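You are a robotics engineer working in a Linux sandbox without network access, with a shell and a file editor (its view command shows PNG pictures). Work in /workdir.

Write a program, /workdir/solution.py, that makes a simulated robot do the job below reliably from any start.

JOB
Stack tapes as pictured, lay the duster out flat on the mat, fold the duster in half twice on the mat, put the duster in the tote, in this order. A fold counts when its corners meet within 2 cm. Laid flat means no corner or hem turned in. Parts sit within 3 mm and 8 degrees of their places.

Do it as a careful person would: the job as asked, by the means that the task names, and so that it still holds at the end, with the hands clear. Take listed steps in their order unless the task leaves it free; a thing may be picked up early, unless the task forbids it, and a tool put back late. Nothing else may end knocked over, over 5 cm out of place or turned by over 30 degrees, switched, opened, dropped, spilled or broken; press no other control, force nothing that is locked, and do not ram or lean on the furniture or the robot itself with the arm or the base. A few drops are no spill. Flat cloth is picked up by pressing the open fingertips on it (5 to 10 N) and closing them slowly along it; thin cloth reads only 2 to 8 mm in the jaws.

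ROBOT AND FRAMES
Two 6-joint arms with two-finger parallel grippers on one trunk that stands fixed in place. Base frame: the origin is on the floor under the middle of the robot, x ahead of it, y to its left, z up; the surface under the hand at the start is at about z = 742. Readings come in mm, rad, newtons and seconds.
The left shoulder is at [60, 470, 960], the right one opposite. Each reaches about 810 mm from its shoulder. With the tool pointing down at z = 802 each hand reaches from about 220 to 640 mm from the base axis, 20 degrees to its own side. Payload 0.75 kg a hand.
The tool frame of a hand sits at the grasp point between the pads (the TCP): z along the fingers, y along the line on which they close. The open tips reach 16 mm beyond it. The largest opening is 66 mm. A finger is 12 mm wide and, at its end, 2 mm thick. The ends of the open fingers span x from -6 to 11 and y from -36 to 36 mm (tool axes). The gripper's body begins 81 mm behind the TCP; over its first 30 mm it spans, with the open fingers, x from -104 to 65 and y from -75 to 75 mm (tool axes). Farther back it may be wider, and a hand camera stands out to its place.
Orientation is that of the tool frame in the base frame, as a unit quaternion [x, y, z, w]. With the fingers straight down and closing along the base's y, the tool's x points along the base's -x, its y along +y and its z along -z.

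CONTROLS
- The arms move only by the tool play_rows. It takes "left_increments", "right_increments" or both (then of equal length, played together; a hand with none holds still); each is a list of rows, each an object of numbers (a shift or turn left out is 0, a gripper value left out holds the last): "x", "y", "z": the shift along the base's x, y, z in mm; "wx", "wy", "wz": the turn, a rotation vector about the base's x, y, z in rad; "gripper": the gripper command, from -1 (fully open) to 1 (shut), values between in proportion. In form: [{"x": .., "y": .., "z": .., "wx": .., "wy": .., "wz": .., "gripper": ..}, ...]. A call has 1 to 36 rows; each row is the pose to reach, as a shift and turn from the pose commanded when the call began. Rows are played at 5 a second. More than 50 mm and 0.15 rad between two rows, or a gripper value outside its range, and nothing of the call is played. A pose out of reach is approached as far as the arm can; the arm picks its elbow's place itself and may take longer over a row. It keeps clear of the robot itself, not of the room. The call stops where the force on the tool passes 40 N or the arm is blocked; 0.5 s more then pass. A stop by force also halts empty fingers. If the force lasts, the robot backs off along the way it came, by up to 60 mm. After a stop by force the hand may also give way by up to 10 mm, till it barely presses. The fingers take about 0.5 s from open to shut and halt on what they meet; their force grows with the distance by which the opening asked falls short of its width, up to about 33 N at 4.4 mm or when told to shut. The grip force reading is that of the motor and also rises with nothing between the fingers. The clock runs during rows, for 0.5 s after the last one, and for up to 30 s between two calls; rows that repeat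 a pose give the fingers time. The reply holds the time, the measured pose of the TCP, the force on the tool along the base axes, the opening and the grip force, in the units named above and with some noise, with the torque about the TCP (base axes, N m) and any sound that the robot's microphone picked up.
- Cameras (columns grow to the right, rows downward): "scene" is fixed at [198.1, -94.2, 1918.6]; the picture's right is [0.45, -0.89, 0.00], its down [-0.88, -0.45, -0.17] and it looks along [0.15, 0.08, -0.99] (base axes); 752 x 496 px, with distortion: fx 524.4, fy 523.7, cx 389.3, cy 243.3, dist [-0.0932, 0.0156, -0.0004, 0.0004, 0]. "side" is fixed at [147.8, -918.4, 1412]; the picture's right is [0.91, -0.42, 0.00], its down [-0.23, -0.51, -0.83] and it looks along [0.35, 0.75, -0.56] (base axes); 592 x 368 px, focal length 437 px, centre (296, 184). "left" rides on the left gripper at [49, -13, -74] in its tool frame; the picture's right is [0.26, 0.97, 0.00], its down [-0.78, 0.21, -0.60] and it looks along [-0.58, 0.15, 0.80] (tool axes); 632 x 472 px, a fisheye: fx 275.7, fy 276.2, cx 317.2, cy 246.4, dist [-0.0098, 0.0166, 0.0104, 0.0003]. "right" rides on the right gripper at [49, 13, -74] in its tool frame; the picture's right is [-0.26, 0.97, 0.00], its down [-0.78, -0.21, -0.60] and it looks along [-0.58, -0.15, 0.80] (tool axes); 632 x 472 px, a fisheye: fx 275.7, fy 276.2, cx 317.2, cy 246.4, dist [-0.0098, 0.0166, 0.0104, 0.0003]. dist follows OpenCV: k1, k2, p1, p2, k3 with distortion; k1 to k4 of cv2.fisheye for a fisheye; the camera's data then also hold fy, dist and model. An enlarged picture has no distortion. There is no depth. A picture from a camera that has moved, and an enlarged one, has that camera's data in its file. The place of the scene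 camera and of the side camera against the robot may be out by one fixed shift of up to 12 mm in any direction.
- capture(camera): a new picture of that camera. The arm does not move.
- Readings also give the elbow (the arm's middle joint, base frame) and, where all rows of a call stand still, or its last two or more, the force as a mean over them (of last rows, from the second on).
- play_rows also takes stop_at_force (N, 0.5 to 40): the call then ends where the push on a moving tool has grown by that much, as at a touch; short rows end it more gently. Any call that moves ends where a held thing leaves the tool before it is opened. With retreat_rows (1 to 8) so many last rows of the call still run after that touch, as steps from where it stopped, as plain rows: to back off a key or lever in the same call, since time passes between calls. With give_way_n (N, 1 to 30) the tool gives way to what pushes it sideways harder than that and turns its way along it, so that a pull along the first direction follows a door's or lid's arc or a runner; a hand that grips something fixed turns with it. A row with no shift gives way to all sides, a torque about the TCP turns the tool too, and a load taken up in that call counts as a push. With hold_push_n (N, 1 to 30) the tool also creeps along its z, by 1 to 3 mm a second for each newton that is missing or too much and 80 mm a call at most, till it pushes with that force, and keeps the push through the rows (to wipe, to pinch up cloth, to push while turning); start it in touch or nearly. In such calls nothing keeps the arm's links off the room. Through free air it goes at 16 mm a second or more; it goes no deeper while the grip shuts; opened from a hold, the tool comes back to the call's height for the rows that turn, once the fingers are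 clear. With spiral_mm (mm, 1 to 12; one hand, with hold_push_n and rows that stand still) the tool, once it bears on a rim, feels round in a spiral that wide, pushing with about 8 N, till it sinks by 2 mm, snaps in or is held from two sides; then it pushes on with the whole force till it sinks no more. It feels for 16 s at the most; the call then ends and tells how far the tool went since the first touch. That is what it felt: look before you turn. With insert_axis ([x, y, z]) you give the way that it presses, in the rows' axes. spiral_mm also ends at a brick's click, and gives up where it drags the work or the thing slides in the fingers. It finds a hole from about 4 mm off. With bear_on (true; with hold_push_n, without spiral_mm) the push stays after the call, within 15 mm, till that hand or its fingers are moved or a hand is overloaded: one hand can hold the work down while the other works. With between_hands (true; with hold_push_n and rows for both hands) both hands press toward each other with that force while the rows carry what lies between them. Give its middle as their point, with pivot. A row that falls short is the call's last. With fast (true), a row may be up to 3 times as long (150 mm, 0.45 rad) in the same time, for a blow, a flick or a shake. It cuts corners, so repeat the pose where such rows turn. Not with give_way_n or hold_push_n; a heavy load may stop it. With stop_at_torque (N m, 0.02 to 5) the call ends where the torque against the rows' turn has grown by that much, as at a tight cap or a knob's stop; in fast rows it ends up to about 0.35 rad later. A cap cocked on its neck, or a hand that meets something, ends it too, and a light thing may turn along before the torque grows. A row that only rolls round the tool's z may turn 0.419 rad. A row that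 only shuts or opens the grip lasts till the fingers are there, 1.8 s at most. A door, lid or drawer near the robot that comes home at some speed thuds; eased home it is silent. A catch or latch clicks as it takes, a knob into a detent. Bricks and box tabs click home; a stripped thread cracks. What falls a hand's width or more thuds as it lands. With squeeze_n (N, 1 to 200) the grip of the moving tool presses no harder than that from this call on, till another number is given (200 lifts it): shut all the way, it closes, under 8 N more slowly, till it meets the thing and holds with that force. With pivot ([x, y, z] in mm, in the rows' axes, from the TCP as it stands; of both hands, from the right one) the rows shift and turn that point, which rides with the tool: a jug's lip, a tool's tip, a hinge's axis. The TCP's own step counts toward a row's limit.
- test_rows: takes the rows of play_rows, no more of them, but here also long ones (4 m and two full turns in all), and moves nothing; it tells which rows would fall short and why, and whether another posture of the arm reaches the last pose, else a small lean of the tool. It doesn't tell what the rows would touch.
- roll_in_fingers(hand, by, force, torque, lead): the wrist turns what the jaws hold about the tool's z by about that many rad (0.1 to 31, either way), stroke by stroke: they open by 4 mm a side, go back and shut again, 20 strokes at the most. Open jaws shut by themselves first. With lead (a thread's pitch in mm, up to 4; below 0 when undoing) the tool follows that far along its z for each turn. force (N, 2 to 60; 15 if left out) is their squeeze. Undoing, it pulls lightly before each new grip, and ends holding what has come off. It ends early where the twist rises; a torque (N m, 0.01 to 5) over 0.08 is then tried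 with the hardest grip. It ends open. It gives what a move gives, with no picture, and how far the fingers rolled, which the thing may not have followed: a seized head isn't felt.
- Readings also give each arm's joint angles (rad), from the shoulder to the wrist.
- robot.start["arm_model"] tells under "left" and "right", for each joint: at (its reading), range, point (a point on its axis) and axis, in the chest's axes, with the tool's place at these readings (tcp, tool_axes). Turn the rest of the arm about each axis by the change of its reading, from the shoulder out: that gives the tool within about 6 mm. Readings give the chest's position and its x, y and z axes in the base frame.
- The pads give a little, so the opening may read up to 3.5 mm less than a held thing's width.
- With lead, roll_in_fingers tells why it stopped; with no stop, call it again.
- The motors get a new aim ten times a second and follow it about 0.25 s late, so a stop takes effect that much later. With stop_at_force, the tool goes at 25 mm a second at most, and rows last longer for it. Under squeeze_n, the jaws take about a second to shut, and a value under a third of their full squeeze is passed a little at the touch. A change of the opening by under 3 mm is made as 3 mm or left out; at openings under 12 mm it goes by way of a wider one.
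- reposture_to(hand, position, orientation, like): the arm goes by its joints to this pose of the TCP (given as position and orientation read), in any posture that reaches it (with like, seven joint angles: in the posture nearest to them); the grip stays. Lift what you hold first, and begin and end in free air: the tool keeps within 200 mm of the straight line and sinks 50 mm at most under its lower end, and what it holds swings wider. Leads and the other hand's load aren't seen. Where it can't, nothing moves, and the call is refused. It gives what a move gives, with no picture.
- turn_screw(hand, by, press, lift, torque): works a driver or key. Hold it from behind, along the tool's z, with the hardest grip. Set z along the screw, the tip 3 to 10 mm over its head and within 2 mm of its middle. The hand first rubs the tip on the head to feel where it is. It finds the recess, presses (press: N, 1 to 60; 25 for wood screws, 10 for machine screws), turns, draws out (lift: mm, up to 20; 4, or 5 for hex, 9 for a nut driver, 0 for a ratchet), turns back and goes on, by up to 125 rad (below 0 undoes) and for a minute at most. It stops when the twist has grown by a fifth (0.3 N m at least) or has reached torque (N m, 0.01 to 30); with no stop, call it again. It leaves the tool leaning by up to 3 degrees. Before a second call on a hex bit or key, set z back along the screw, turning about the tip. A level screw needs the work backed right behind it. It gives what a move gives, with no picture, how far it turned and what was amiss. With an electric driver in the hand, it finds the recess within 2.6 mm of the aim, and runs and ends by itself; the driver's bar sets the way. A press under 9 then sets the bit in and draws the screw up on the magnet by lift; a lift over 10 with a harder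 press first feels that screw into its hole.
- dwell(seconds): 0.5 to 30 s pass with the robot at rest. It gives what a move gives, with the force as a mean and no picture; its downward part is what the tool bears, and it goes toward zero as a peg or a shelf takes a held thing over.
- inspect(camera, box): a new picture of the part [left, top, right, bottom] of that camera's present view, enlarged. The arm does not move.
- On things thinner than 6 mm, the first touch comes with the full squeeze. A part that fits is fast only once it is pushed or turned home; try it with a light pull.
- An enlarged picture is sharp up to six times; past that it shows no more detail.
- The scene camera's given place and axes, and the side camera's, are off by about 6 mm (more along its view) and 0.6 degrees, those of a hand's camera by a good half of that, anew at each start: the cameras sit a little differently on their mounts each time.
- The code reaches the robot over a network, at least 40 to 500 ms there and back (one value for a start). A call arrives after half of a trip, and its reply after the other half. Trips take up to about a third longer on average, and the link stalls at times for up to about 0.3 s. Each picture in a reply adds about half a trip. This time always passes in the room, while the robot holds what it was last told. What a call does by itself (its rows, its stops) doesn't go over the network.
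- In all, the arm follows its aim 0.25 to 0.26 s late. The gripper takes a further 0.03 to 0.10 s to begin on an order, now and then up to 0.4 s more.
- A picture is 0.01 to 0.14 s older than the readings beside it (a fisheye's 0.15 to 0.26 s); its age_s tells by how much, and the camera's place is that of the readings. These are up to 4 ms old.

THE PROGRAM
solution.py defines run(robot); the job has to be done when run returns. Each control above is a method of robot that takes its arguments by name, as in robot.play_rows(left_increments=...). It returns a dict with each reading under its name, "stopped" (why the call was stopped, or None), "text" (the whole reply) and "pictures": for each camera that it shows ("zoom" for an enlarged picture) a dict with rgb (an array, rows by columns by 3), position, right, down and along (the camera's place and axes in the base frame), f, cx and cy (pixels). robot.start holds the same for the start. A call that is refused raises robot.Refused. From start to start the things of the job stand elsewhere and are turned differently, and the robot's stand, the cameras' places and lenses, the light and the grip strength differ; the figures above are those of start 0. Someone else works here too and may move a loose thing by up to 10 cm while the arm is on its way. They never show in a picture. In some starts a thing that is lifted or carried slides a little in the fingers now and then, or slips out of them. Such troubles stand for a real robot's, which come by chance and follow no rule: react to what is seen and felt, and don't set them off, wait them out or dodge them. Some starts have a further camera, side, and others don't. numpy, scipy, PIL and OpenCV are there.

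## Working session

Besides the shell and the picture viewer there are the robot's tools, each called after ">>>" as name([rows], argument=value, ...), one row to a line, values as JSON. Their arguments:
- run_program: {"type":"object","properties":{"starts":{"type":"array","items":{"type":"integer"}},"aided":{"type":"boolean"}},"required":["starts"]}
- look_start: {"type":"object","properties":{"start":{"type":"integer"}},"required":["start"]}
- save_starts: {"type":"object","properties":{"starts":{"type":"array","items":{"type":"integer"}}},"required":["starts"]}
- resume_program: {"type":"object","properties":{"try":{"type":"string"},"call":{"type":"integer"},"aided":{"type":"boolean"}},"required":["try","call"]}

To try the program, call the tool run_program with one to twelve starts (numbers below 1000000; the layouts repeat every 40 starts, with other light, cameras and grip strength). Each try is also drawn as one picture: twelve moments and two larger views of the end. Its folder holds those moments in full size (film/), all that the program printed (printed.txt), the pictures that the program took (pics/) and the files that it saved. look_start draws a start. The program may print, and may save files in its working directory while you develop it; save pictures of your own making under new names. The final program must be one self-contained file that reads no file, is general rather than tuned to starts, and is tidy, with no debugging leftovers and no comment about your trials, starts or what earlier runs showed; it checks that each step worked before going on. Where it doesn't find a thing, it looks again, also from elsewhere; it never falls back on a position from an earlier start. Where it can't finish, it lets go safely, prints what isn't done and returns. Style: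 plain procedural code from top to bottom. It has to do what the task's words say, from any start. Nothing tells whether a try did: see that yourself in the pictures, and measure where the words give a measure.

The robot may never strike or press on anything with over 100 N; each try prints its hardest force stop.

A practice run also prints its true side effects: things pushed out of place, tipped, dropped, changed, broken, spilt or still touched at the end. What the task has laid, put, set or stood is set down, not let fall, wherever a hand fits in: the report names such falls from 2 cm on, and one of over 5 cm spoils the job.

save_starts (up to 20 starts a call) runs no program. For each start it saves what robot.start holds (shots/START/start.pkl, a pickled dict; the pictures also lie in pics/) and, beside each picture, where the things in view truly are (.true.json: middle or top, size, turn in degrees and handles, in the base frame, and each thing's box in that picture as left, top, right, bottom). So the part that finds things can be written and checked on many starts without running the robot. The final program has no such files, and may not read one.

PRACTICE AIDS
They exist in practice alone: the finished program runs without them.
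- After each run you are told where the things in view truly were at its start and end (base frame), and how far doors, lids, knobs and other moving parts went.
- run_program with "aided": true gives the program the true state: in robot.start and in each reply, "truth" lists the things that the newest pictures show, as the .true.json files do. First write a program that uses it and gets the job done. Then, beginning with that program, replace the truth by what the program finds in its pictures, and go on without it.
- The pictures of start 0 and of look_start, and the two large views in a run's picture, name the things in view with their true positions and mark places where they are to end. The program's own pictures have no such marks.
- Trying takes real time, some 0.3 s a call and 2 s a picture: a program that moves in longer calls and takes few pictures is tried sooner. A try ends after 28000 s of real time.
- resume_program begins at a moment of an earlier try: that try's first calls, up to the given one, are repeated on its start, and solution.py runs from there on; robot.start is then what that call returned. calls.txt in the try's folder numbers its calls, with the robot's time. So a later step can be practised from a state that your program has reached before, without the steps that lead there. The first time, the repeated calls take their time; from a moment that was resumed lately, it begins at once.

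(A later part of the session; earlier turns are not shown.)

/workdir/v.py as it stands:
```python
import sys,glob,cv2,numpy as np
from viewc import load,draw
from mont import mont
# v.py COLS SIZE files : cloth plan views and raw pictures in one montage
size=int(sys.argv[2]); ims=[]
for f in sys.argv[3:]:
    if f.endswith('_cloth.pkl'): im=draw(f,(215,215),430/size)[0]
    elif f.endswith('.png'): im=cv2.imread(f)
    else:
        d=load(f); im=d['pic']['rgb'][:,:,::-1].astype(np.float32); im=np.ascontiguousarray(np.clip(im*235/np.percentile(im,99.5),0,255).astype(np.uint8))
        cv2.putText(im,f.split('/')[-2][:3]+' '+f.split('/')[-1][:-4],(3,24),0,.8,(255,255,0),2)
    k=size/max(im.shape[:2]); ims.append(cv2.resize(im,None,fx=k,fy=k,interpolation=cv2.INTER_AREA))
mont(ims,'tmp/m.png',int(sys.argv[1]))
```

```bash
cd /workdir; cat src/f_cloth.py
```

```text
# ---------------------------------------------------------------- seeing the duster

def yellowness(colours):
    red, green, blue = np.moveaxis(colours, -1, 0)
    return (np.minimum(red, 1.15 * green) - blue) / (np.maximum(red, green) + 20) * (green > 0.5 * red)


def cloth_outline(pic, middle, half, z=MAT_Z + 2, least_area=6000):
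    """The outline of the largest yellow patch, anticlockwise with a point every mm, or None."""
    colours, origin = plan_view(pic, middle, half, z, 1.0)
    mask = (smooth(yellowness(colours), 0.8) > 0.3).astype(np.uint8)
    mask = cv2.morphologyEx(mask, cv2.MORPH_OPEN, np.ones((3, 3), np.uint8))
    contours = cv2.findContours(mask, cv2.RETR_EXTERNAL, cv2.CHAIN_APPROX_NONE)[0]
    if not contours or max(map(cv2.contourArea, contours)) < least_area:
        return None
    points = max(contours, key=cv2.contourArea)[:, 0, ::-1] + origin
    if cv2.contourArea(points.astype(np.float32), True) < 0:
        points = points[::-1]
    points = gaussian_filter1d(points, 1.2, axis=0, mode="wrap")
    closed = np.vstack([points, points[:1]])
    run = np.r_[0, np.cumsum(norm(np.diff(closed, axis=0)))]
    return np.column_stack([np.interp(np.arange(0, run[-1], 1.0), run, closed[:, i]) for i in (0, 1)])


def see_duster():
    """Clear the view and return the duster's outline."""
    park()
    for camera in ("scene", "scene", "left", "right"):
        rough = cloth_outline(look(camera), on_mat(0, 60), (280, 600))
        if rough is None:
            continue
        middle = (rough.min(0) + rough.max(0)) / 2
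        radius = norm(rough - middle).max() + 25
        pic = look_closely(at(middle, MAT_Z), radius)
        outline = cloth_outline(pic, middle, radius)
        if outline is not None:
            log_cloth(pic, outline)  # DEV
            return outline
    raise Unfinished("the duster was not found")


def openness(outline):
    """The share of the whole duster's area that the outline holds."""
    return cv2.contourArea(outline.astype(np.float32)) / DUSTER_SIDE ** 2


def angles_along(outline, span):
    """The inner angle at each point of the outline, between the points span mm before and after it."""
    before, after = np.roll(outline, span, 0) - outline, np.roll(outline, -span, 0) - outline
    return (bearing(before.T) - bearing(after.T)) % (2 * np.pi)


def find_corners(outline, widest=2.2):
    """Indices of the outline's convex corners."""
    angles = angles_along(outline, 14)
    return np.flatnonzero((angles < widest) & (angles == minimum_filter1d(angles, 25, mode="wrap")))


def stretch(outline, first, last):
    """The part of the outline from one index to another."""
    return np.roll(outline, -first, 0)[:(last - first) % len(outline) + 1]


def bulge(points):
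    """How far points stray from the line between the first and the last."""
    return abs((points - points[0]) @ across(unit(points[-1] - points[0]))).max()


def spot_at(outline, index, inset=None):
    """A place to pinch just inside the outline, and the direction that leads inward there."""
    inset = inset or DEV.get('inset', 26)
    point, before, after = (outline[(index + step) % len(outline)] for step in (0, -28, 28))
    inward = unit(unit(before - point) + unit(after - point) + 0.5 * across(unit(after - before)))
    return point + inset * inward, inward


def hem_spot(outline, index, inset=12.0):
    """A place to pinch just inside a straight part of the outline, and the direction that leads inward there."""
    point, before, after = (outline[(index + step) % len(outline)] for step in (0, -15, 15))
    inward = across(unit(after - before))
    return point + inset * inward, inward


def fit_box(outline):
    """The corners, anticlockwise, where the four main sides of a roughly oblong outline meet."""
    corners = cv2.boxPoints(cv2.minAreaRect(outline.astype(np.float32))).astype(float)
    corners = corners if cv2.contourArea(corners.astype(np.float32), True) > 0 else corners[::-1]
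    for _ in range(2):
        ends = [norm(outline - corner).argmin() for corner in corners]
        lines = []
        for first, last in zip(ends, np.roll(ends, -1)):
            side = stretch(outline, first, last)
            side = side[len(side) // 7:len(side) - len(side) // 7]
            if len(side) < 20:
                return corners
            lines.append(cv2.fitLine(side.astype(np.float32), cv2.DIST_HUBER, 0, 0.01, 0.01).reshape(2, 2))
        for k in range(4):
            (way, point), (next_way, next_point) = lines[k - 1], lines[k]
            if abs(across(next_way) @ way) > 0.5:
                corners[k] = point + way * (across(next_way) @ (next_point - point)) / (across(next_way) @ way)
    return corners


def box_misfit(outline, corners):
    """How far the outline stays from each corner, and how far it strays from the sides."""
    polygon = corners.astype(np.float32)
    strays = [abs(cv2.pointPolygonTest(polygon, (float(x), float(y)), True)) for x, y in outline[::3]]
    return np.array([norm(outline - corner).min() for corner in corners]), max(strays)


def from_mat(points):
    """Places in the mat's own axes."""
    middle, yaw = state["mat"]
    return (np.asarray(points)[..., :2] - middle) @ np.array([heading(yaw), across(heading(yaw))]).T


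def lies_flat(outline):
    """Whether the outline is the whole square, with every corner out."""
    corners = fit_box(outline)
    gaps, stray = box_misfit(outline, corners)
    sides = norm(corners - np.roll(corners, 1, 0))
    note('flat? open %.3f' % openness(outline), 'sides', sides, 'gaps', gaps, 'stray %.1f' % stray, 'at', from_mat(corners).round().tolist())  # DEV
    return openness(outline) > 0.95 and sides.min() > 0.965 * DUSTER_SIDE and gaps.max() < 8 and stray < 7


# ---------------------------------------------------------------- handling the duster

def pinch_rotation(hand, xy, yaw):
    """A rotation near yaw (or its reverse) with which both fingertips reach the table at xy, or None."""
    ahead = outward(hand, xy)
    twist = wrap(yaw - ahead, np.pi)
    options = []
    for share in np.linspace(1, 0, 7):
        lean = least_lean(hand, at(xy, MAT_Z), ahead + share * twist, spare=8)
        if lean is not None:
            options.append((lean + 0.35 * (1 - share) * abs(twist), ahead + share * twist, lean))
    return tool(*min(options)[1:]) if options else None


def can_pinch(hand, xy, most=0.76):
    return least_lean(hand, at(xy, MAT_Z), outward(hand, xy), most=most, spare=8) is not None


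def holds_cloth(hands):
    return all(0.6 < grip_width(hand) < 20 for hand in hands)


def roll_of(hand):
    """The slope of the line between the two fingertips."""
    return np.arcsin(where(hand)[1][2, 1])


def press(rolls, push, rows=3):
    """Press the fingertips on the cloth at these slopes; returns each hand's slope and height."""
    paths = {}
    for hand, roll in rolls.items():
        place, rotation = aimed(hand)
        axis = unit(np.cross(rotation[:, 1], UP))
        paths[hand] = [tip_pose(place + rotation @ TIP, turn(np.clip(roll - roll_of(hand), -0.14, 0.14) * axis) @ rotation)] * rows
    play(paths, hold_push_n=push, insert_axis=[0, 0, -1])
    return {hand: np.array([roll_of(hand), tip(hand)[2]]) for hand in rolls}


def bed_fingers(hands, push):
    """Rock the pressing hands to find the slope at which they sink lowest, where both fingertips bear."""
    rolls = {hand: 0.0 for hand in hands}
    press(rolls, push, 7)
    for _ in range(2):
        up, down = (press({hand: rolls[hand] + rock for hand in hands}, push) for rock in (0.065, -0.065))
        shifts = {hand: (up[hand][0] + down[hand][0]) / 2 - (up[hand][1] - down[hand][1]) / grip_width(hand) - rolls[hand] for hand in hands}
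        rolls = {hand: rolls[hand] + np.clip(shifts[hand], -0.07, 0.07) for hand in hands}
        note('bed', {h: (np.degrees([up[h][0], down[h][0], rolls[h]]).round(1).tolist(), round(float(up[h][1]), 2), round(float(down[h][1]), 2)) for h in hands})  # DEV
        if max(map(abs, shifts.values())) < 0.04:
            break
    for _ in range(3):
        got = press(rolls, push)
        note('  got', {h: (round(float(np.degrees(got[h][0])), 1), round(float(got[h][1]), 2)) for h in hands})  # DEV
        if max(abs(roll_of(hand) - rolls[hand]) for hand in hands) < 0.008:
            break


def hover(grips, width):
    """Bring the fingertips, width apart, over their places (hand: (xy, rotation))."""
    routes = {}
    for hand, (xy, rotation) in grips.items():
        above = at(xy - 90 * rotation[:2, 2], MAT_Z + 140)
        routes[hand] = [leaning(hand, above, rotation), tip_pose(at(xy, MAT_Z + 60), rotation)]
    move(routes, rest=1, widths={hand: width for hand in grips})


def touch_down(grips):
    """Lower the fingertips onto their places (hand: (xy, rotation))."""
    for height in (32, 15, 1):
        for hand in grips:
            trust_reading(hand)
        move({hand: [tip_pose(at(xy, MAT_Z + height), rotation)] for hand, (xy, rotation) in grips.items()}, step=12)
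    for hand in grips: show(hand, 'near %s' % (tip(hand) - at(grips[hand][0], MAT_Z)))  # DEV


def lift_off(hands, height=45.0):
    """Take the push off the hands and raise them clear."""
    move({hand: [raised(aimed(hand), height)] for hand in hands}, step=12, rest=1)
    for hand in hands:
        trust_reading(hand)


def pinch_up(hands):
    """Close the pressing fingers slowly and lift; tells whether every hand has the cloth."""
    openings = np.r_[np.arange(max(map(grip_width, hands)) - 6, 11, -6), 0]
    play({hand: [aimed(hand)] * len(openings) for hand in hands}, {hand: openings for hand in hands})
    for hand in hands: show(hand, 'shut')  # DEV
    lift_off(hands)
    for hand in hands: show(hand, 'lifted')  # DEV
    return holds_cloth(hands)


def stroke(lines, push=3.0, width=24.0):
    """Slide the pressing fingertips along lines (hand: (from, to))."""
    grips = {hand: (start, pinch_rotation(hand, start, outward(hand, start))) for hand, (start, _) in lines.items()}
    hover(grips, width)
    touch_down(grips)
    play({hand: [aimed(hand)] * 5 for hand in lines}, hold_push_n=push)
    count = int(max(norm(end - start) for start, end in lines.values()) / 8) + 1
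    paths = {hand: [reaching(hand, at(xy, tip(hand)[2]), yaw_of(aimed(hand)[1]), norm(tilt_of(aimed(hand)[1])) - 0.02)
                    for xy in line(tip(hand)[:2], end, count)] for hand, (_, end) in lines.items()}
    play(paths, hold_push_n=push)
    for hand in lines: show(hand, 'stroked %s' % (tip(hand)[:2] - lines[hand][1]))  # DEV
    lift_off(lines)


def carry(routes, yaws, step=25.0, rest=0):
    """Take the fingertips through points (hand: list), turning the hands evenly to yaws on the way."""
    poses = {}
    for hand, points in routes.items():
        place, rotation = aimed(hand)
        start = outward(hand, place) + wrap(yaw_of(rotation) - outward(hand, place))
        shares = np.arange(1, len(points) + 1) / len(points)
        poses[hand] = []
        for point, share in zip(points, shares):
            twist = np.clip(start + share * (yaws[hand] - start) - outward(hand, point), -2.5, 2.5)
            poses[hand].append(reaching(hand, point, outward(hand, point) + twist))
    return move(poses, step, rest)


def hand_yaw(hand):
    """The hand's yaw, counted from its arm's bearing so that it tells how far the wrist is wound."""
    place, rotation = aimed(hand)
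    return outward(hand, place) + wrap(yaw_of(rotation) - outward(hand, place))


def let_go(hands, width=32.0):
    """Open the fingers slowly, which smooths the pinched ridge, and lift the hands off."""
    steps = np.linspace(14, width, 4)
    play({hand: [aimed(hand)] * len(steps) for hand in hands}, {hand: steps for hand in hands})
    carry({hand: [tip(hand) + 80 * UP] for hand in hands}, {hand: hand_yaw(hand) for hand in hands}, 20)


def set_down(points, width=42.0, push=3.0, slide=None):
    """Press the pinched cloth on the mat at points (hand: xy), smooth the pleat out by opening, and lift off."""
    rotations = {hand: pinch_rotation(hand, xy[:2], hand_yaw(hand)) for hand, xy in points.items()}
    rotations = {hand: rotation if rotation[:, 1] @ aimed(hand)[1][:, 1] > 0 else rotation @ turn(np.pi * UP) for hand, rotation in rotations.items()}
    for height in (6, 0):
        for hand in points:
            trust_reading(hand)
        move({hand: [tip_pose(at(xy, MAT_Z + height), rotations[hand])] for hand, xy in points.items()}, step=10)
    play({hand: [aimed(hand)] * 5 for hand in points}, hold_push_n=push)
    for hand in points: show(hand, 'set %s roll %.1f' % (tip(hand)[:2] - points[hand][:2], np.degrees(roll_of(hand))))  # DEV
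    openings = np.linspace(12, width, 6)
    slide = np.zeros(2) if slide is None else slide
    play({hand: [(aimed(hand)[0] + at(slide * opening / width, 0), aimed(hand)[1]) for opening in openings] for hand in points},
         {hand: openings for hand in points})
    lift_off(points, 60)


def hang_and_trail(spot):
    """Lift the duster by one spot until it hangs free and trail it down leftward, which lays a corner bare."""
    x = on_mat(-70, 0)[0]
    start = next(at((x, y), MAT_Z + 405) for y in np.arange(on_mat(0, -160)[1], 400, 10)
                 if least_lean("left", at((x, y), MAT_Z + 405), 0, outward("left", (x, y)), 1.15, 8) is not None)
    end = at(start[:2] + (25, 460), MAT_Z + 8)
    pinch({"left": spot})
    yaw = hand_yaw("left") + bearing(start - end) - bearing(spot[1])
    yaws = {"left": outward("left", end) + np.clip(wrap(yaw - outward("left", end)), -1.8, 1.8)}
    top = at(spot[0] + 0.3 * (start[:2] - spot[0]), start[2])
    carry({"left": line(tip("left"), top, 4) + line(top, start, 4)}, yaws, 35, 5)
    carry({"left": line(start, end, 8)}, yaws)
    let_go(["left"])


def fetch(spot):
    """The right hand draws the duster to where the left one reaches it."""
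    pinch({"right": spot})
    goal = at((on_mat(-60, 0)[0], 90), MAT_Z + 8)
    carry({"right": [tip("right") + 160 * UP, goal + 160 * UP, goal]}, {"right": outward("right", goal)})
    let_go(["right"])


def pull(hand):
    """The force across the arm's plane, where the joints' friction hardly shows."""
    force = np.array(state["reading"].get(hand + "_mean force", state["reading"][hand + "_wrist_force"]))
    return -SIDE[hand] * force[:2] @ across(heading(outward(hand, tip(hand))))


def hands_apart(middle, direction, span):
    """The two hands' points, span apart about middle, the left one along direction."""
    return {hand: middle + at(SIDE[hand] * span / 2 * direction, 0) for hand in HANDS}


def carry_both(stages, yaws, step=25.0, rest=0):
    return carry({hand: [stage[hand] for stage in stages] for hand in HANDS}, yaws, step, rest)


def spread(spots, by_corners):
    """Lift the duster by two spots (hand: (xy, inward)), draw it taut and trail it down over the mat."""
    if not pinch(spots, **DEV.get('pinch', {})):
        return let_go(HANDS)
    held = tip("left") - tip("right")
    middle, span = (tip("left") + tip("right")) / 2, norm(held[:2]) - 8
    sideways = across(heading(state["mat"][1]))
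    swing = wrap(bearing(sideways) - bearing(held))
    yaws = {hand: hand_yaw(hand) + swing for hand in HANDS}
    body = spots["left"][1] + spots["right"][1]
    away = DEV.get("away", not by_corners or body @ across(held) > 0)
    side = np.clip(-state["mat"][0][1], -25, 25)
    depth = 285 if by_corners else 255
    high = at(on_mat(-40, side if by_corners else max(side, 0)), MAT_Z + depth + 35)
    carry_both([hands_apart(at(middle[:2] + share ** 2 * (high - middle)[:2], MAT_Z + (depth + 35) * min(1, 1.3 * share)),
                            heading(bearing(held) + swing * share ** 2), span) for share in np.linspace(0.15, 1, 7)], yaws, 30, 3)
    while pull("left") + pull("right") < 3.5 and span < 420:
        span += 10
        carry_both([hands_apart(high, sideways, span)], yaws, 30, 2)
    note('taut', round(span), round(norm(tip('left') - tip('right')), 1), 'pull %.1f %.1f' % (pull('left'), pull('right')), grip_width('left'), grip_width('right'), 'away', away, 'swing %.2f' % swing)  # DEV
    span = norm(tip("left") - tip("right")) - 3
    side = max(side, span / 2 - 180)

    def furthest(limit, height, most):
        return next(x for x in range(limit, -200, -5) if all(
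            least_lean(hand, point, yaws[hand], outward(hand, point), most, 8) is not None
            for hand, point in hands_apart(at(on_mat(x, side), MAT_Z + height), sideways, span).items()))

    first, last = (-190, furthest(125 if by_corners else 110, 0, 0.72)) if away else (furthest(180, depth, 1.2), -150)
    start, end = at(on_mat(first, side), MAT_Z + depth), at(on_mat(last, side), MAT_Z + 8)
    carry_both([hands_apart(point, sideways, span) for point in line(high, start + 25 * UP, 3)], yaws, 25, 5)
    carry_both([hands_apart(point, sideways, span) for point in line(start, end, 8)], yaws, 25, 1)
    for hand in HANDS: show(hand, 'down %d %d' % (first, last))  # DEV
    keep_state('down')  # DEV
    set_down(hands_apart(end, sideways, span), **DEV.get('set', {}))


def share_out(first, second):
    """The two spots dealt to the hands in the way that suits them best, with its cost; or None."""
    options = []
    for left, right in ((first, second), (second, first)):
        swing = abs(wrap(bearing(left[0] - right[0]) - np.pi / 2))
        if swing < 1.9 and can_pinch("left", left[0]) and can_pinch("right", right[0]):
            options.append((swing, dict(left=left, right=right)))
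    return min(options, key=lambda option: option[0]) if options else None


def hem_spots(outline):
    """Spots at two corners that have a whole straight hem between them, or None."""
    corners = find_corners(outline, 2.0)
    angles = angles_along(outline, 30)
    options = []
    for first in corners:
        for last in corners:
            hem = stretch(outline, first, last)
            length = norm(hem[-1] - hem[0])
            if not 0.88 < length / DUSTER_SIDE < 1.06 or len(hem) > 1.2 * length or bulge(hem) > 24:
                continue
            dealt = share_out(hem_spot(outline, first + DEV.get("along", 38)), hem_spot(outline, last - DEV.get("along", 38)))
            if dealt:
                doubt = abs(length - 0.99 * DUSTER_SIDE) / 10 + bulge(hem) / 8 + abs(angles[[first, last]] - np.pi / 2).sum() / 0.3
                options.append((doubt + 0.5 * dealt[0], dealt[1]))
    note('hems', np.round(sorted(o[0] for o in options), 1))  # DEV
    return min(options, key=lambda option: option[0])[1] if options else None


def slant_spots(outline):
    """Where the outline spans a diagonal: a spot at one end, and one on a hem some way short of the other."""
    thinned = outline[::2]
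    lengths = norm(thinned[:, None] - thinned[None])
    ends = 2 * np.array(np.unravel_index(lengths.argmax(), lengths.shape))
    note('diameter', lengths.max().round())  # DEV
    if lengths.max() < 1.28 * DUSTER_SIDE:
        return None
    options = []
    for corner, opposite in (ends, ends[::-1]):
        axis = unit(outline[opposite] - outline[corner])
        for step in (-110, -90, -70, 70, 90, 110):
            index = (opposite + step) % len(outline)
            aside = abs((outline[index] - outline[opposite]) @ across(axis))
            dealt = share_out(spot_at(outline, corner), spot_at(outline, index, 14))
            if dealt and aside > 0.5 * abs(step):
                crooked = bulge(stretch(outline, *((opposite, index) if step > 0 else (index, opposite))))
                options.append((abs(aside / abs(step) - 0.71) * 100 + 2 * crooked - 0.3 * aside + 5 * dealt[0], dealt[1]))
    return min(options, key=lambda option: option[0])[1] if options else None


def loose_end(hand, outline, spurned):
    """The spot within the hand's reach that is most likely a corner, or None."""
    middle = outline.mean(0)
    angles = angles_along(outline, 20)
    merit = norm(outline - middle) - 25 * abs(angles - np.pi / 2)
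    for place in spurned:
        merit -= 150 * (norm(outline - place) < 70)
    for index in np.argsort(-merit)[::3]:
        if can_pinch(hand, spot_at(outline, index)[0], 0.64):
            return spot_at(outline, index)
    return None


def lay_flat():
    """Open the duster step by step until it lies flat on the mat; its outline."""
    history, spurned = [], []
    for _ in range(9):
        outline = see_duster()
        if lies_flat(outline):
            return outline
        spots = hem_spots(outline) if openness(outline) > 0.53 else None
        slant = None if spots or history[-1:] == ["slant"] else slant_spots(outline)
        history.append("hem" if spots else "slant" if slant else "hang")
        note('ACTION', history[-1])  # DEV
        if spots or slant:
            spread(spots or slant, bool(spots))
            spurned = []
        elif loose_end("left", outline, spurned):
            hang_and_trail(loose_end("left", outline, spurned))
            spurned = [state["aim"]["left"][0][:2]]
        elif loose_end("right", outline, []):
            fetch(loose_end("right", outline, []))
        else:
            break
    raise Unfinished("the duster could not be laid flat")
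```

```bash
cd /workdir; cat src/g_fold.py; cat src/dev.py; cat mk.sh r.sh; cat exp.py 2>/dev/null | head -150
```

```text
# ---------------------------------------------------------------- folding

def corner_in(pic, guess, out, side, z=MAT_Z + 3):
    """Where a picture shows the corner that is expected at guess, with edges facing out and side; or None."""
    outline = cloth_outline(pic, guess - 15 * (out + side), 70, z, 1000)
    if outline is None:
        return None
    local = (outline - guess) @ np.array([out, side]).T
    inside = local[local.sum(1).argmax()] - local
    edges = [local[(abs(inside[:, 1 - i] - 14) < 7) & (inside[:, i] < 25), i] for i in (0, 1)]
    if min(map(len, edges)) == 0:
        return None
    return guess + edges[0].max() * out + edges[1].max() * side


def hem_yaw(ends):
    """The bearing across a hem with these ends (hand: place), the left hand's end being on the left."""
    return bearing(ends["left"] - ends["right"]) - np.pi / 2


def see_corners(guesses, sense, tolerance):
    """Each hand looks at its corner of a hem that faces along its yaw (sense 1) or against it; the corners, or None."""
    way, corners = heading(hem_yaw(guesses)), {}
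    for hand in HANDS:
        pic = look(hand)
        corners[hand] = corner_in(pic, guesses[hand], sense * way, SIDE[hand] * across(way))
        keep_pic('p_' + hand, pic); note('corner', hand, None if corners[hand] is None else (corners[hand] - guesses[hand]) @ np.array([way, across(way)]).T)  # DEV
        if corners[hand] is None or norm(corners[hand] - guesses[hand]) > tolerance:
            return None
    return corners


def hem_rotation(hand, yaw):
    """The hand's rotation on a hem: closing across it, and leaning along it so that the wrists keep apart."""
    return tool(yaw - SIDE[hand] * np.pi / 2, state["hem"]["lean"])


def hem_points(corners, ahead):
    """Where the hands hold a hem with these corners, moved ahead along its yaw."""
    way = heading(hem_yaw(corners))
    return {hand: corners[hand] + ahead * way - SIDE[hand] * state["hem"]["inset"][hand] * across(way) for hand in HANDS}


def hem_at(middle, yaw):
    """The corners of the held hem when it has this middle and yaw."""
    return {hand: middle + SIDE[hand] * state["hem"]["length"] / 2 * across(heading(yaw)) for hand in HANDS}


def held_hem():
    """The middle of the held hem and the bearing across it."""
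    tips, insets = {hand: tip(hand)[:2] for hand in HANDS}, state["hem"]["inset"]
    yaw = hem_yaw(tips)
    return (tips["left"] + tips["right"] + (insets["left"] - insets["right"]) * across(heading(yaw))) / 2, yaw


def carry_hem(stops, step=18.0, rest=0):
    """Take the held hem through stops (corners, ahead, height); tells whether both hands still have it."""
    move({hand: [leaning(hand, at(hem_points(corners, ahead)[hand], MAT_Z + height), hem_rotation(hand, hem_yaw(corners)))
                 for corners, ahead, height in stops] for hand in HANDS}, step, rest)
    return holds_cloth(HANDS)


def take_hem(corners, insets, lean):
    """Take the hem between these corners (hand: xy), the outer fingers sweeping it up from the mat."""
    state["hem"] = dict(inset=insets, lean=lean, length=norm(corners["left"] - corners["right"]) - 4)

    def grips():
        return {hand: (xy, hem_rotation(hand, hem_yaw(corners))) for hand, xy in hem_points(corners, DEV.get('deep', 15)).items()}

    hover(grips(), DEV.get('width', 44))
    corners = see_corners(corners, -1, 15)
    if corners is None:
        return False
    touch_down(grips())
    bed_fingers(HANDS, 8)
    keep_state('bed')  # DEV
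    corners = see_corners(corners, -1, 15) or corners
    way = heading(hem_yaw(corners))
    state["hem"]["inset"] = {hand: SIDE[hand] * (corners[hand] - tip(hand)[:2]) @ across(way) for hand in HANDS}
    note('hold', {h: (round(float((tip(h)[:2] - corners[h]) @ way), 1), round(float(state['hem']['inset'][h]), 1)) for h in HANDS})  # DEV
    return pinch_up(HANDS)


def lay_on(guesses, sense):
    """Bring the held hem down on the one whose corners lie near guesses, moving along its yaw (sense 1) or against it."""
    if not carry_hem([(guesses, -90 * sense, 78)], rest=2):
        return False
    corners = see_corners(guesses, sense, 60)
    keep_state('mid')  # DEV
    tab = DEV.get('tab', 18)
    for distance, height in ((tab + 28, 42), (tab + 11, 25), (tab, 15)):
        for hand in HANDS:
            trust_reading(hand)
        carry_hem([(corners, -distance * sense, height)], 12, 1)
    for hand in HANDS: show(hand, 'low %s' % ((tip(hand) - at(hem_points(corners, -tab * sense)[hand], MAT_Z + 15)) @ turn(hem_yaw(corners) * UP))); snap(hand, 'low' + hand)  # DEV
    keep_state('low')  # DEV
    held = holds_cloth(HANDS)
    release()
    return held


def drape(middle, yaw):
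    """Hang the cloth up by the held hem and lay it down doubled over, as an oblong round middle."""
    start, start_yaw = held_hem()
    free, half = DUSTER_SIDE - 16, DUSTER_SIDE / 2
    goal = middle - half / 2 * heading(yaw)
    corners = hem_at(goal, yaw)
    rise = [(hem_at(start + share ** 2 * (goal - start), start_yaw + share ** 2 * (yaw - start_yaw)), -8 * share, (free + 25) * min(1, 1.3 * share))
            for share in np.linspace(0.15, 1, 7)]
    carry_hem(rise, 30, 5)
    for hand in HANDS: show(hand, 'top'); trust_reading(hand, 0.5)  # DEV
    carry_hem([(corners, -8, free + 3), (corners, 32, free - 15), (corners, 67, free - 35), (corners, half + 20, free - half)])
    for hand in HANDS: trust_reading(hand, 0.5)  # DEV
    return lay_on(corners, -1)


def flip(far):
    """Draw the oblong by its held end until the other end lies at far, then turn the held end over onto it."""
    start, yaw = held_hem()
    corners = hem_at(far, yaw)
    carry_hem([(corners, ((start - far) @ heading(yaw) - 196) / 2, 115), (corners, -196, 170)], rest=1)
    for hand in HANDS: trust_reading(hand, 0.5)  # DEV
    carry_hem([(corners, -165, 145)])
    return lay_on(corners, 1)


def release(hands=HANDS, width=30.0):
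    """Open the fingers slowly and draw the hands back, up and apart."""
    steps = np.linspace(14, width, 3)
    play({hand: [aimed(hand)] * len(steps) for hand in hands}, {hand: steps for hand in hands})
    routes = {}
    for hand in hands:
        place, rotation = aimed(hand)
        point = place + rotation @ TIP
        routes[hand] = [leaning(hand, point + 45 * UP, rotation), leaning(hand, point + at(-130 * rotation[:2, 2], 110), rotation)]
    move(routes, 20)
# ---------------------------------------------------------------- DEV ONLY
import time, pickle, sys, traceback, os
np.set_printoptions(suppress=True, linewidth=200, precision=1)
DEV = {'t0': time.time(), 'n': 0, 'truth': {}, 'log': None}
def note(*a):
    if DEV['log'] is None: DEV['log'] = open('notes.txt', 'w')
    print('[%d %.0fs %.0fr]' % (DEV['n'], state['reading'].get('time_s', 0), time.time() - DEV['t0']), *a, file=DEV['log'], flush=True)
class Spy:
    def __init__(s, r): s.r = r; s.start = r.start; s.Refused = r.Refused
    def __getattr__(s, n):
        f = getattr(s.r, n)
        def g(**k):
            DEV['n'] += 1
            r = f(**k)
            for t in r.get('truth') or []:
                DEV['truth'][t['name'] + ('_box' if t['name'] == 'tote' and 'centre' in t else '')] = t
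            if r.get('stopped'): note('stopped:', r['stopped'])
            extra = [l for l in r['text'].split('\n') if not l.startswith(('left_', 'right_', 'chest', 'time_s', 'taken', 'stopped')) and 'times; it' not in l and 'joints allow' not in l and 'stops so far' not in l]
            if extra: note('said:', ' | '.join(extra))
            return r
        return g
def show(hand, tag=''):
    r = state['reading']; p, R = where(hand); a = aimed(hand)
    note(tag, hand, 'tip', tip(hand), 'lag', p - a[0], np.degrees(turn_between(a[1], R)), 'F', r.get(hand + '_mean force', r[hand + '_wrist_force']), 'w', grip_width(hand), 'gf', r[hand + '_grip_force'])
def true_to_world(p):
    m = DEV['truth']['mat']; p = np.array(p, float)
    return at(on_mat(*(p[:2] - m['top'][:2])), p[2])
def true_corners():
    return np.array([true_to_world(p) for p in DEV['truth']['duster']['own_corners']])
def keep(name, obj):
    pickle.dump(obj, open(name + '.pkl', 'wb'))
def keep_pic(name, pic, **k):
    q = {a: b for a, b in pic.items() if a != 'rgb'}; q['png'] = cv2.imencode('.png', pic['rgb'])[1]
    keep('%03d_%s' % (DEV['n'], name), dict(pic=q, truth=dict(DEV['truth']), mat=state.get('mat'), **k))
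def keep_state(name='state'):
    st = {k: v for k, v in state.items() if k not in ('robot', 'reading', 'views', 'fingers')}
    st['views'] = {h: [{a: b for a, b in p.items() if a != 'rgb'} for p in state['views'][h]] for h in HANDS}
    st['fingers'] = {h: ({a: b for a, b in p.items() if a != 'rgb'}, e) for h, (p, e) in state['fingers'].items()}
    keep('%03d_%s' % (DEV['n'], name), (st, DEV['truth'], DEV['n']))
def load_state(robot, path):
    st, tr, n = pickle.load(open(path, 'rb')); state.update(st); state['robot'] = robot; state['reading'] = robot.start; DEV['truth'] = tr; DEV['n'] = n
def cal_report():
    note('mat', state['mat'][0], np.degrees(state['mat'][1]), 'true', DEV['truth'].get('mat', {}).get('top'), 'scene', state['scene_pose'][0] - given_pose(state['scene'])[0], np.degrees(turn_between(given_pose(state['scene'])[1], state['scene_pose'][1])))
    for h in HANDS:
        e = state['errors'][h]
        ms = [edge_misfit(p, p['edge'], hand_camera_pose(p, e)) for p in state['views'][h]]
        p, ed = state['fingers'][h]
        note(h, np.degrees(e[:9]), e[9:15], np.degrees(e[15:]), [(len(m), round(float(np.median(abs(m))), 2)) for m in ms], 'fing %.2f' % np.median(abs(edge_misfit(p, ed, mounted(camera_in_tool(p), e)))))


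def guarded(f):
    def g(robot):
        try: f(Spy(robot))
        except Exception as e:
            note(traceback.format_exc()); print('EXC', repr(e), traceback.extract_tb(e.__traceback__)[-1][1:3])
    return g
def log_cloth(pic, outline):
    if 'duster' in DEV['truth']:
        keep_pic('cloth', pic, outline=outline, corners=true_corners(), tag=DEV.get('tag'))
        note('cloth open %.2f' % openness(outline), DEV['truth']['duster']['lies_open'], np.c_[from_mat(true_corners()), true_corners()[:, 2]].round().astype(int).tolist())
    else:
        keep_pic('cloth', pic, outline=outline, tag=DEV.get('tag')); note('cloth open %.2f' % openness(outline))
    keep_state()
def log_pinch(hand, grip):
    note('pinch', hand, from_mat(grip[0]), 'off', tip(hand) - at(grip[0], MAT_Z), 'lean %.2f' % norm(tilt_of(where(hand)[1])), 'w', grip_width(hand))
def snap(hand, tag, box=(200, 70, 460, 270)):
    keep_pic('p_' + tag, dict(state['robot'].inspect(camera=hand, box=list(box))['pictures']['zoom']))
def named_corners(o):
    c = fit_box(o); m = from_mat(c) - from_mat(c).mean(0)
    return {k: c[np.argmax(m @ v)] for k, v in dict(nl=(-1, 1), nr=(-1, -1), fl=(1, 1), fr=(1, -1)).items()}
def probe(poses):
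    args = {}
    for h, pose in poses.items():
        pose = as_read(h, pose); place, rot = state['aim'][h]
        args[h + '_increments'] = [dict(zip(("x", "y", "z", "wx", "wy", "wz"), np.r_[pose[0] - place, turn_between(rot, pose[1])].tolist()))]
    return state['robot'].r.test_rows(**args)['text'][:230].replace('\n', ' | ')
def short_end(o):
    c = fit_box(o); sides = [(c[k], c[k - 1]) for k in range(4) if norm(c[k] - c[k - 1]) < 230]
    a, b = min(sides, key=lambda s: s[0][0] + s[1][0])
    return dict(left=a, right=b) if a[1] > b[1] else dict(left=b, right=a)
def variant():
    p = '/workdir/tmp/variant'; k = int(open(p).read()); open(p, 'w').write(str(k + 1)); return k
def tc(tag=''):
    look('scene'); c = true_corners()
    note(tag, np.c_[from_mat(c), c[:, 2]].round().astype(int).tolist(), 'spread %.0f' % norm(c[:, None] - c[None]).max())
#!/bin/bash
cd /workdir; cat src/[a-z]_*.py src/dev.py ${1:-exp.py} > solution.py; python3 -m py_compile solution.py; date
#!/bin/bash
# r.sh COLS SIZE [SKIP]: notes and pictures of the newest run
cd /workdir; d=$(ls -d runs/* | tail -n 1); echo $d
grep -v -e '  got' ${NOBED:+-e ' bed '} $d/notes.txt | cut -c1-${CUT:-190}; python3 v.py $1 $2 $(ls $d/*_{p_*,cloth}.pkl 2>/dev/null | sort | tail -n +${3:-1})
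@guarded
def run(robot):
    load_state(robot, '/workdir/runs/022_start0/248_state.pkl')
    c = named_corners(see_duster())
    if not take_hem(dict(left=c['nl'], right=c['nr']), dict(left=36, right=36), 0.0): return release()
    drape(on_mat(-5, 55), np.radians(85))
    o = see_duster(); lies_flat(o)
    ok = take_hem(short_end(o), dict(left=10, right=30), 0.56)
    note(ok); tc('held')
    for h in HANDS: snap(h, h, (230, 110, 430, 260))
    keep_state('held')
    mid, yaw = held_hem()
    if ok: flip(mid + (25 - from_mat(mid)[0]) / np.cos(yaw) * heading(yaw))
    else: release()
    o = see_duster(); lies_flat(o); tc()
```

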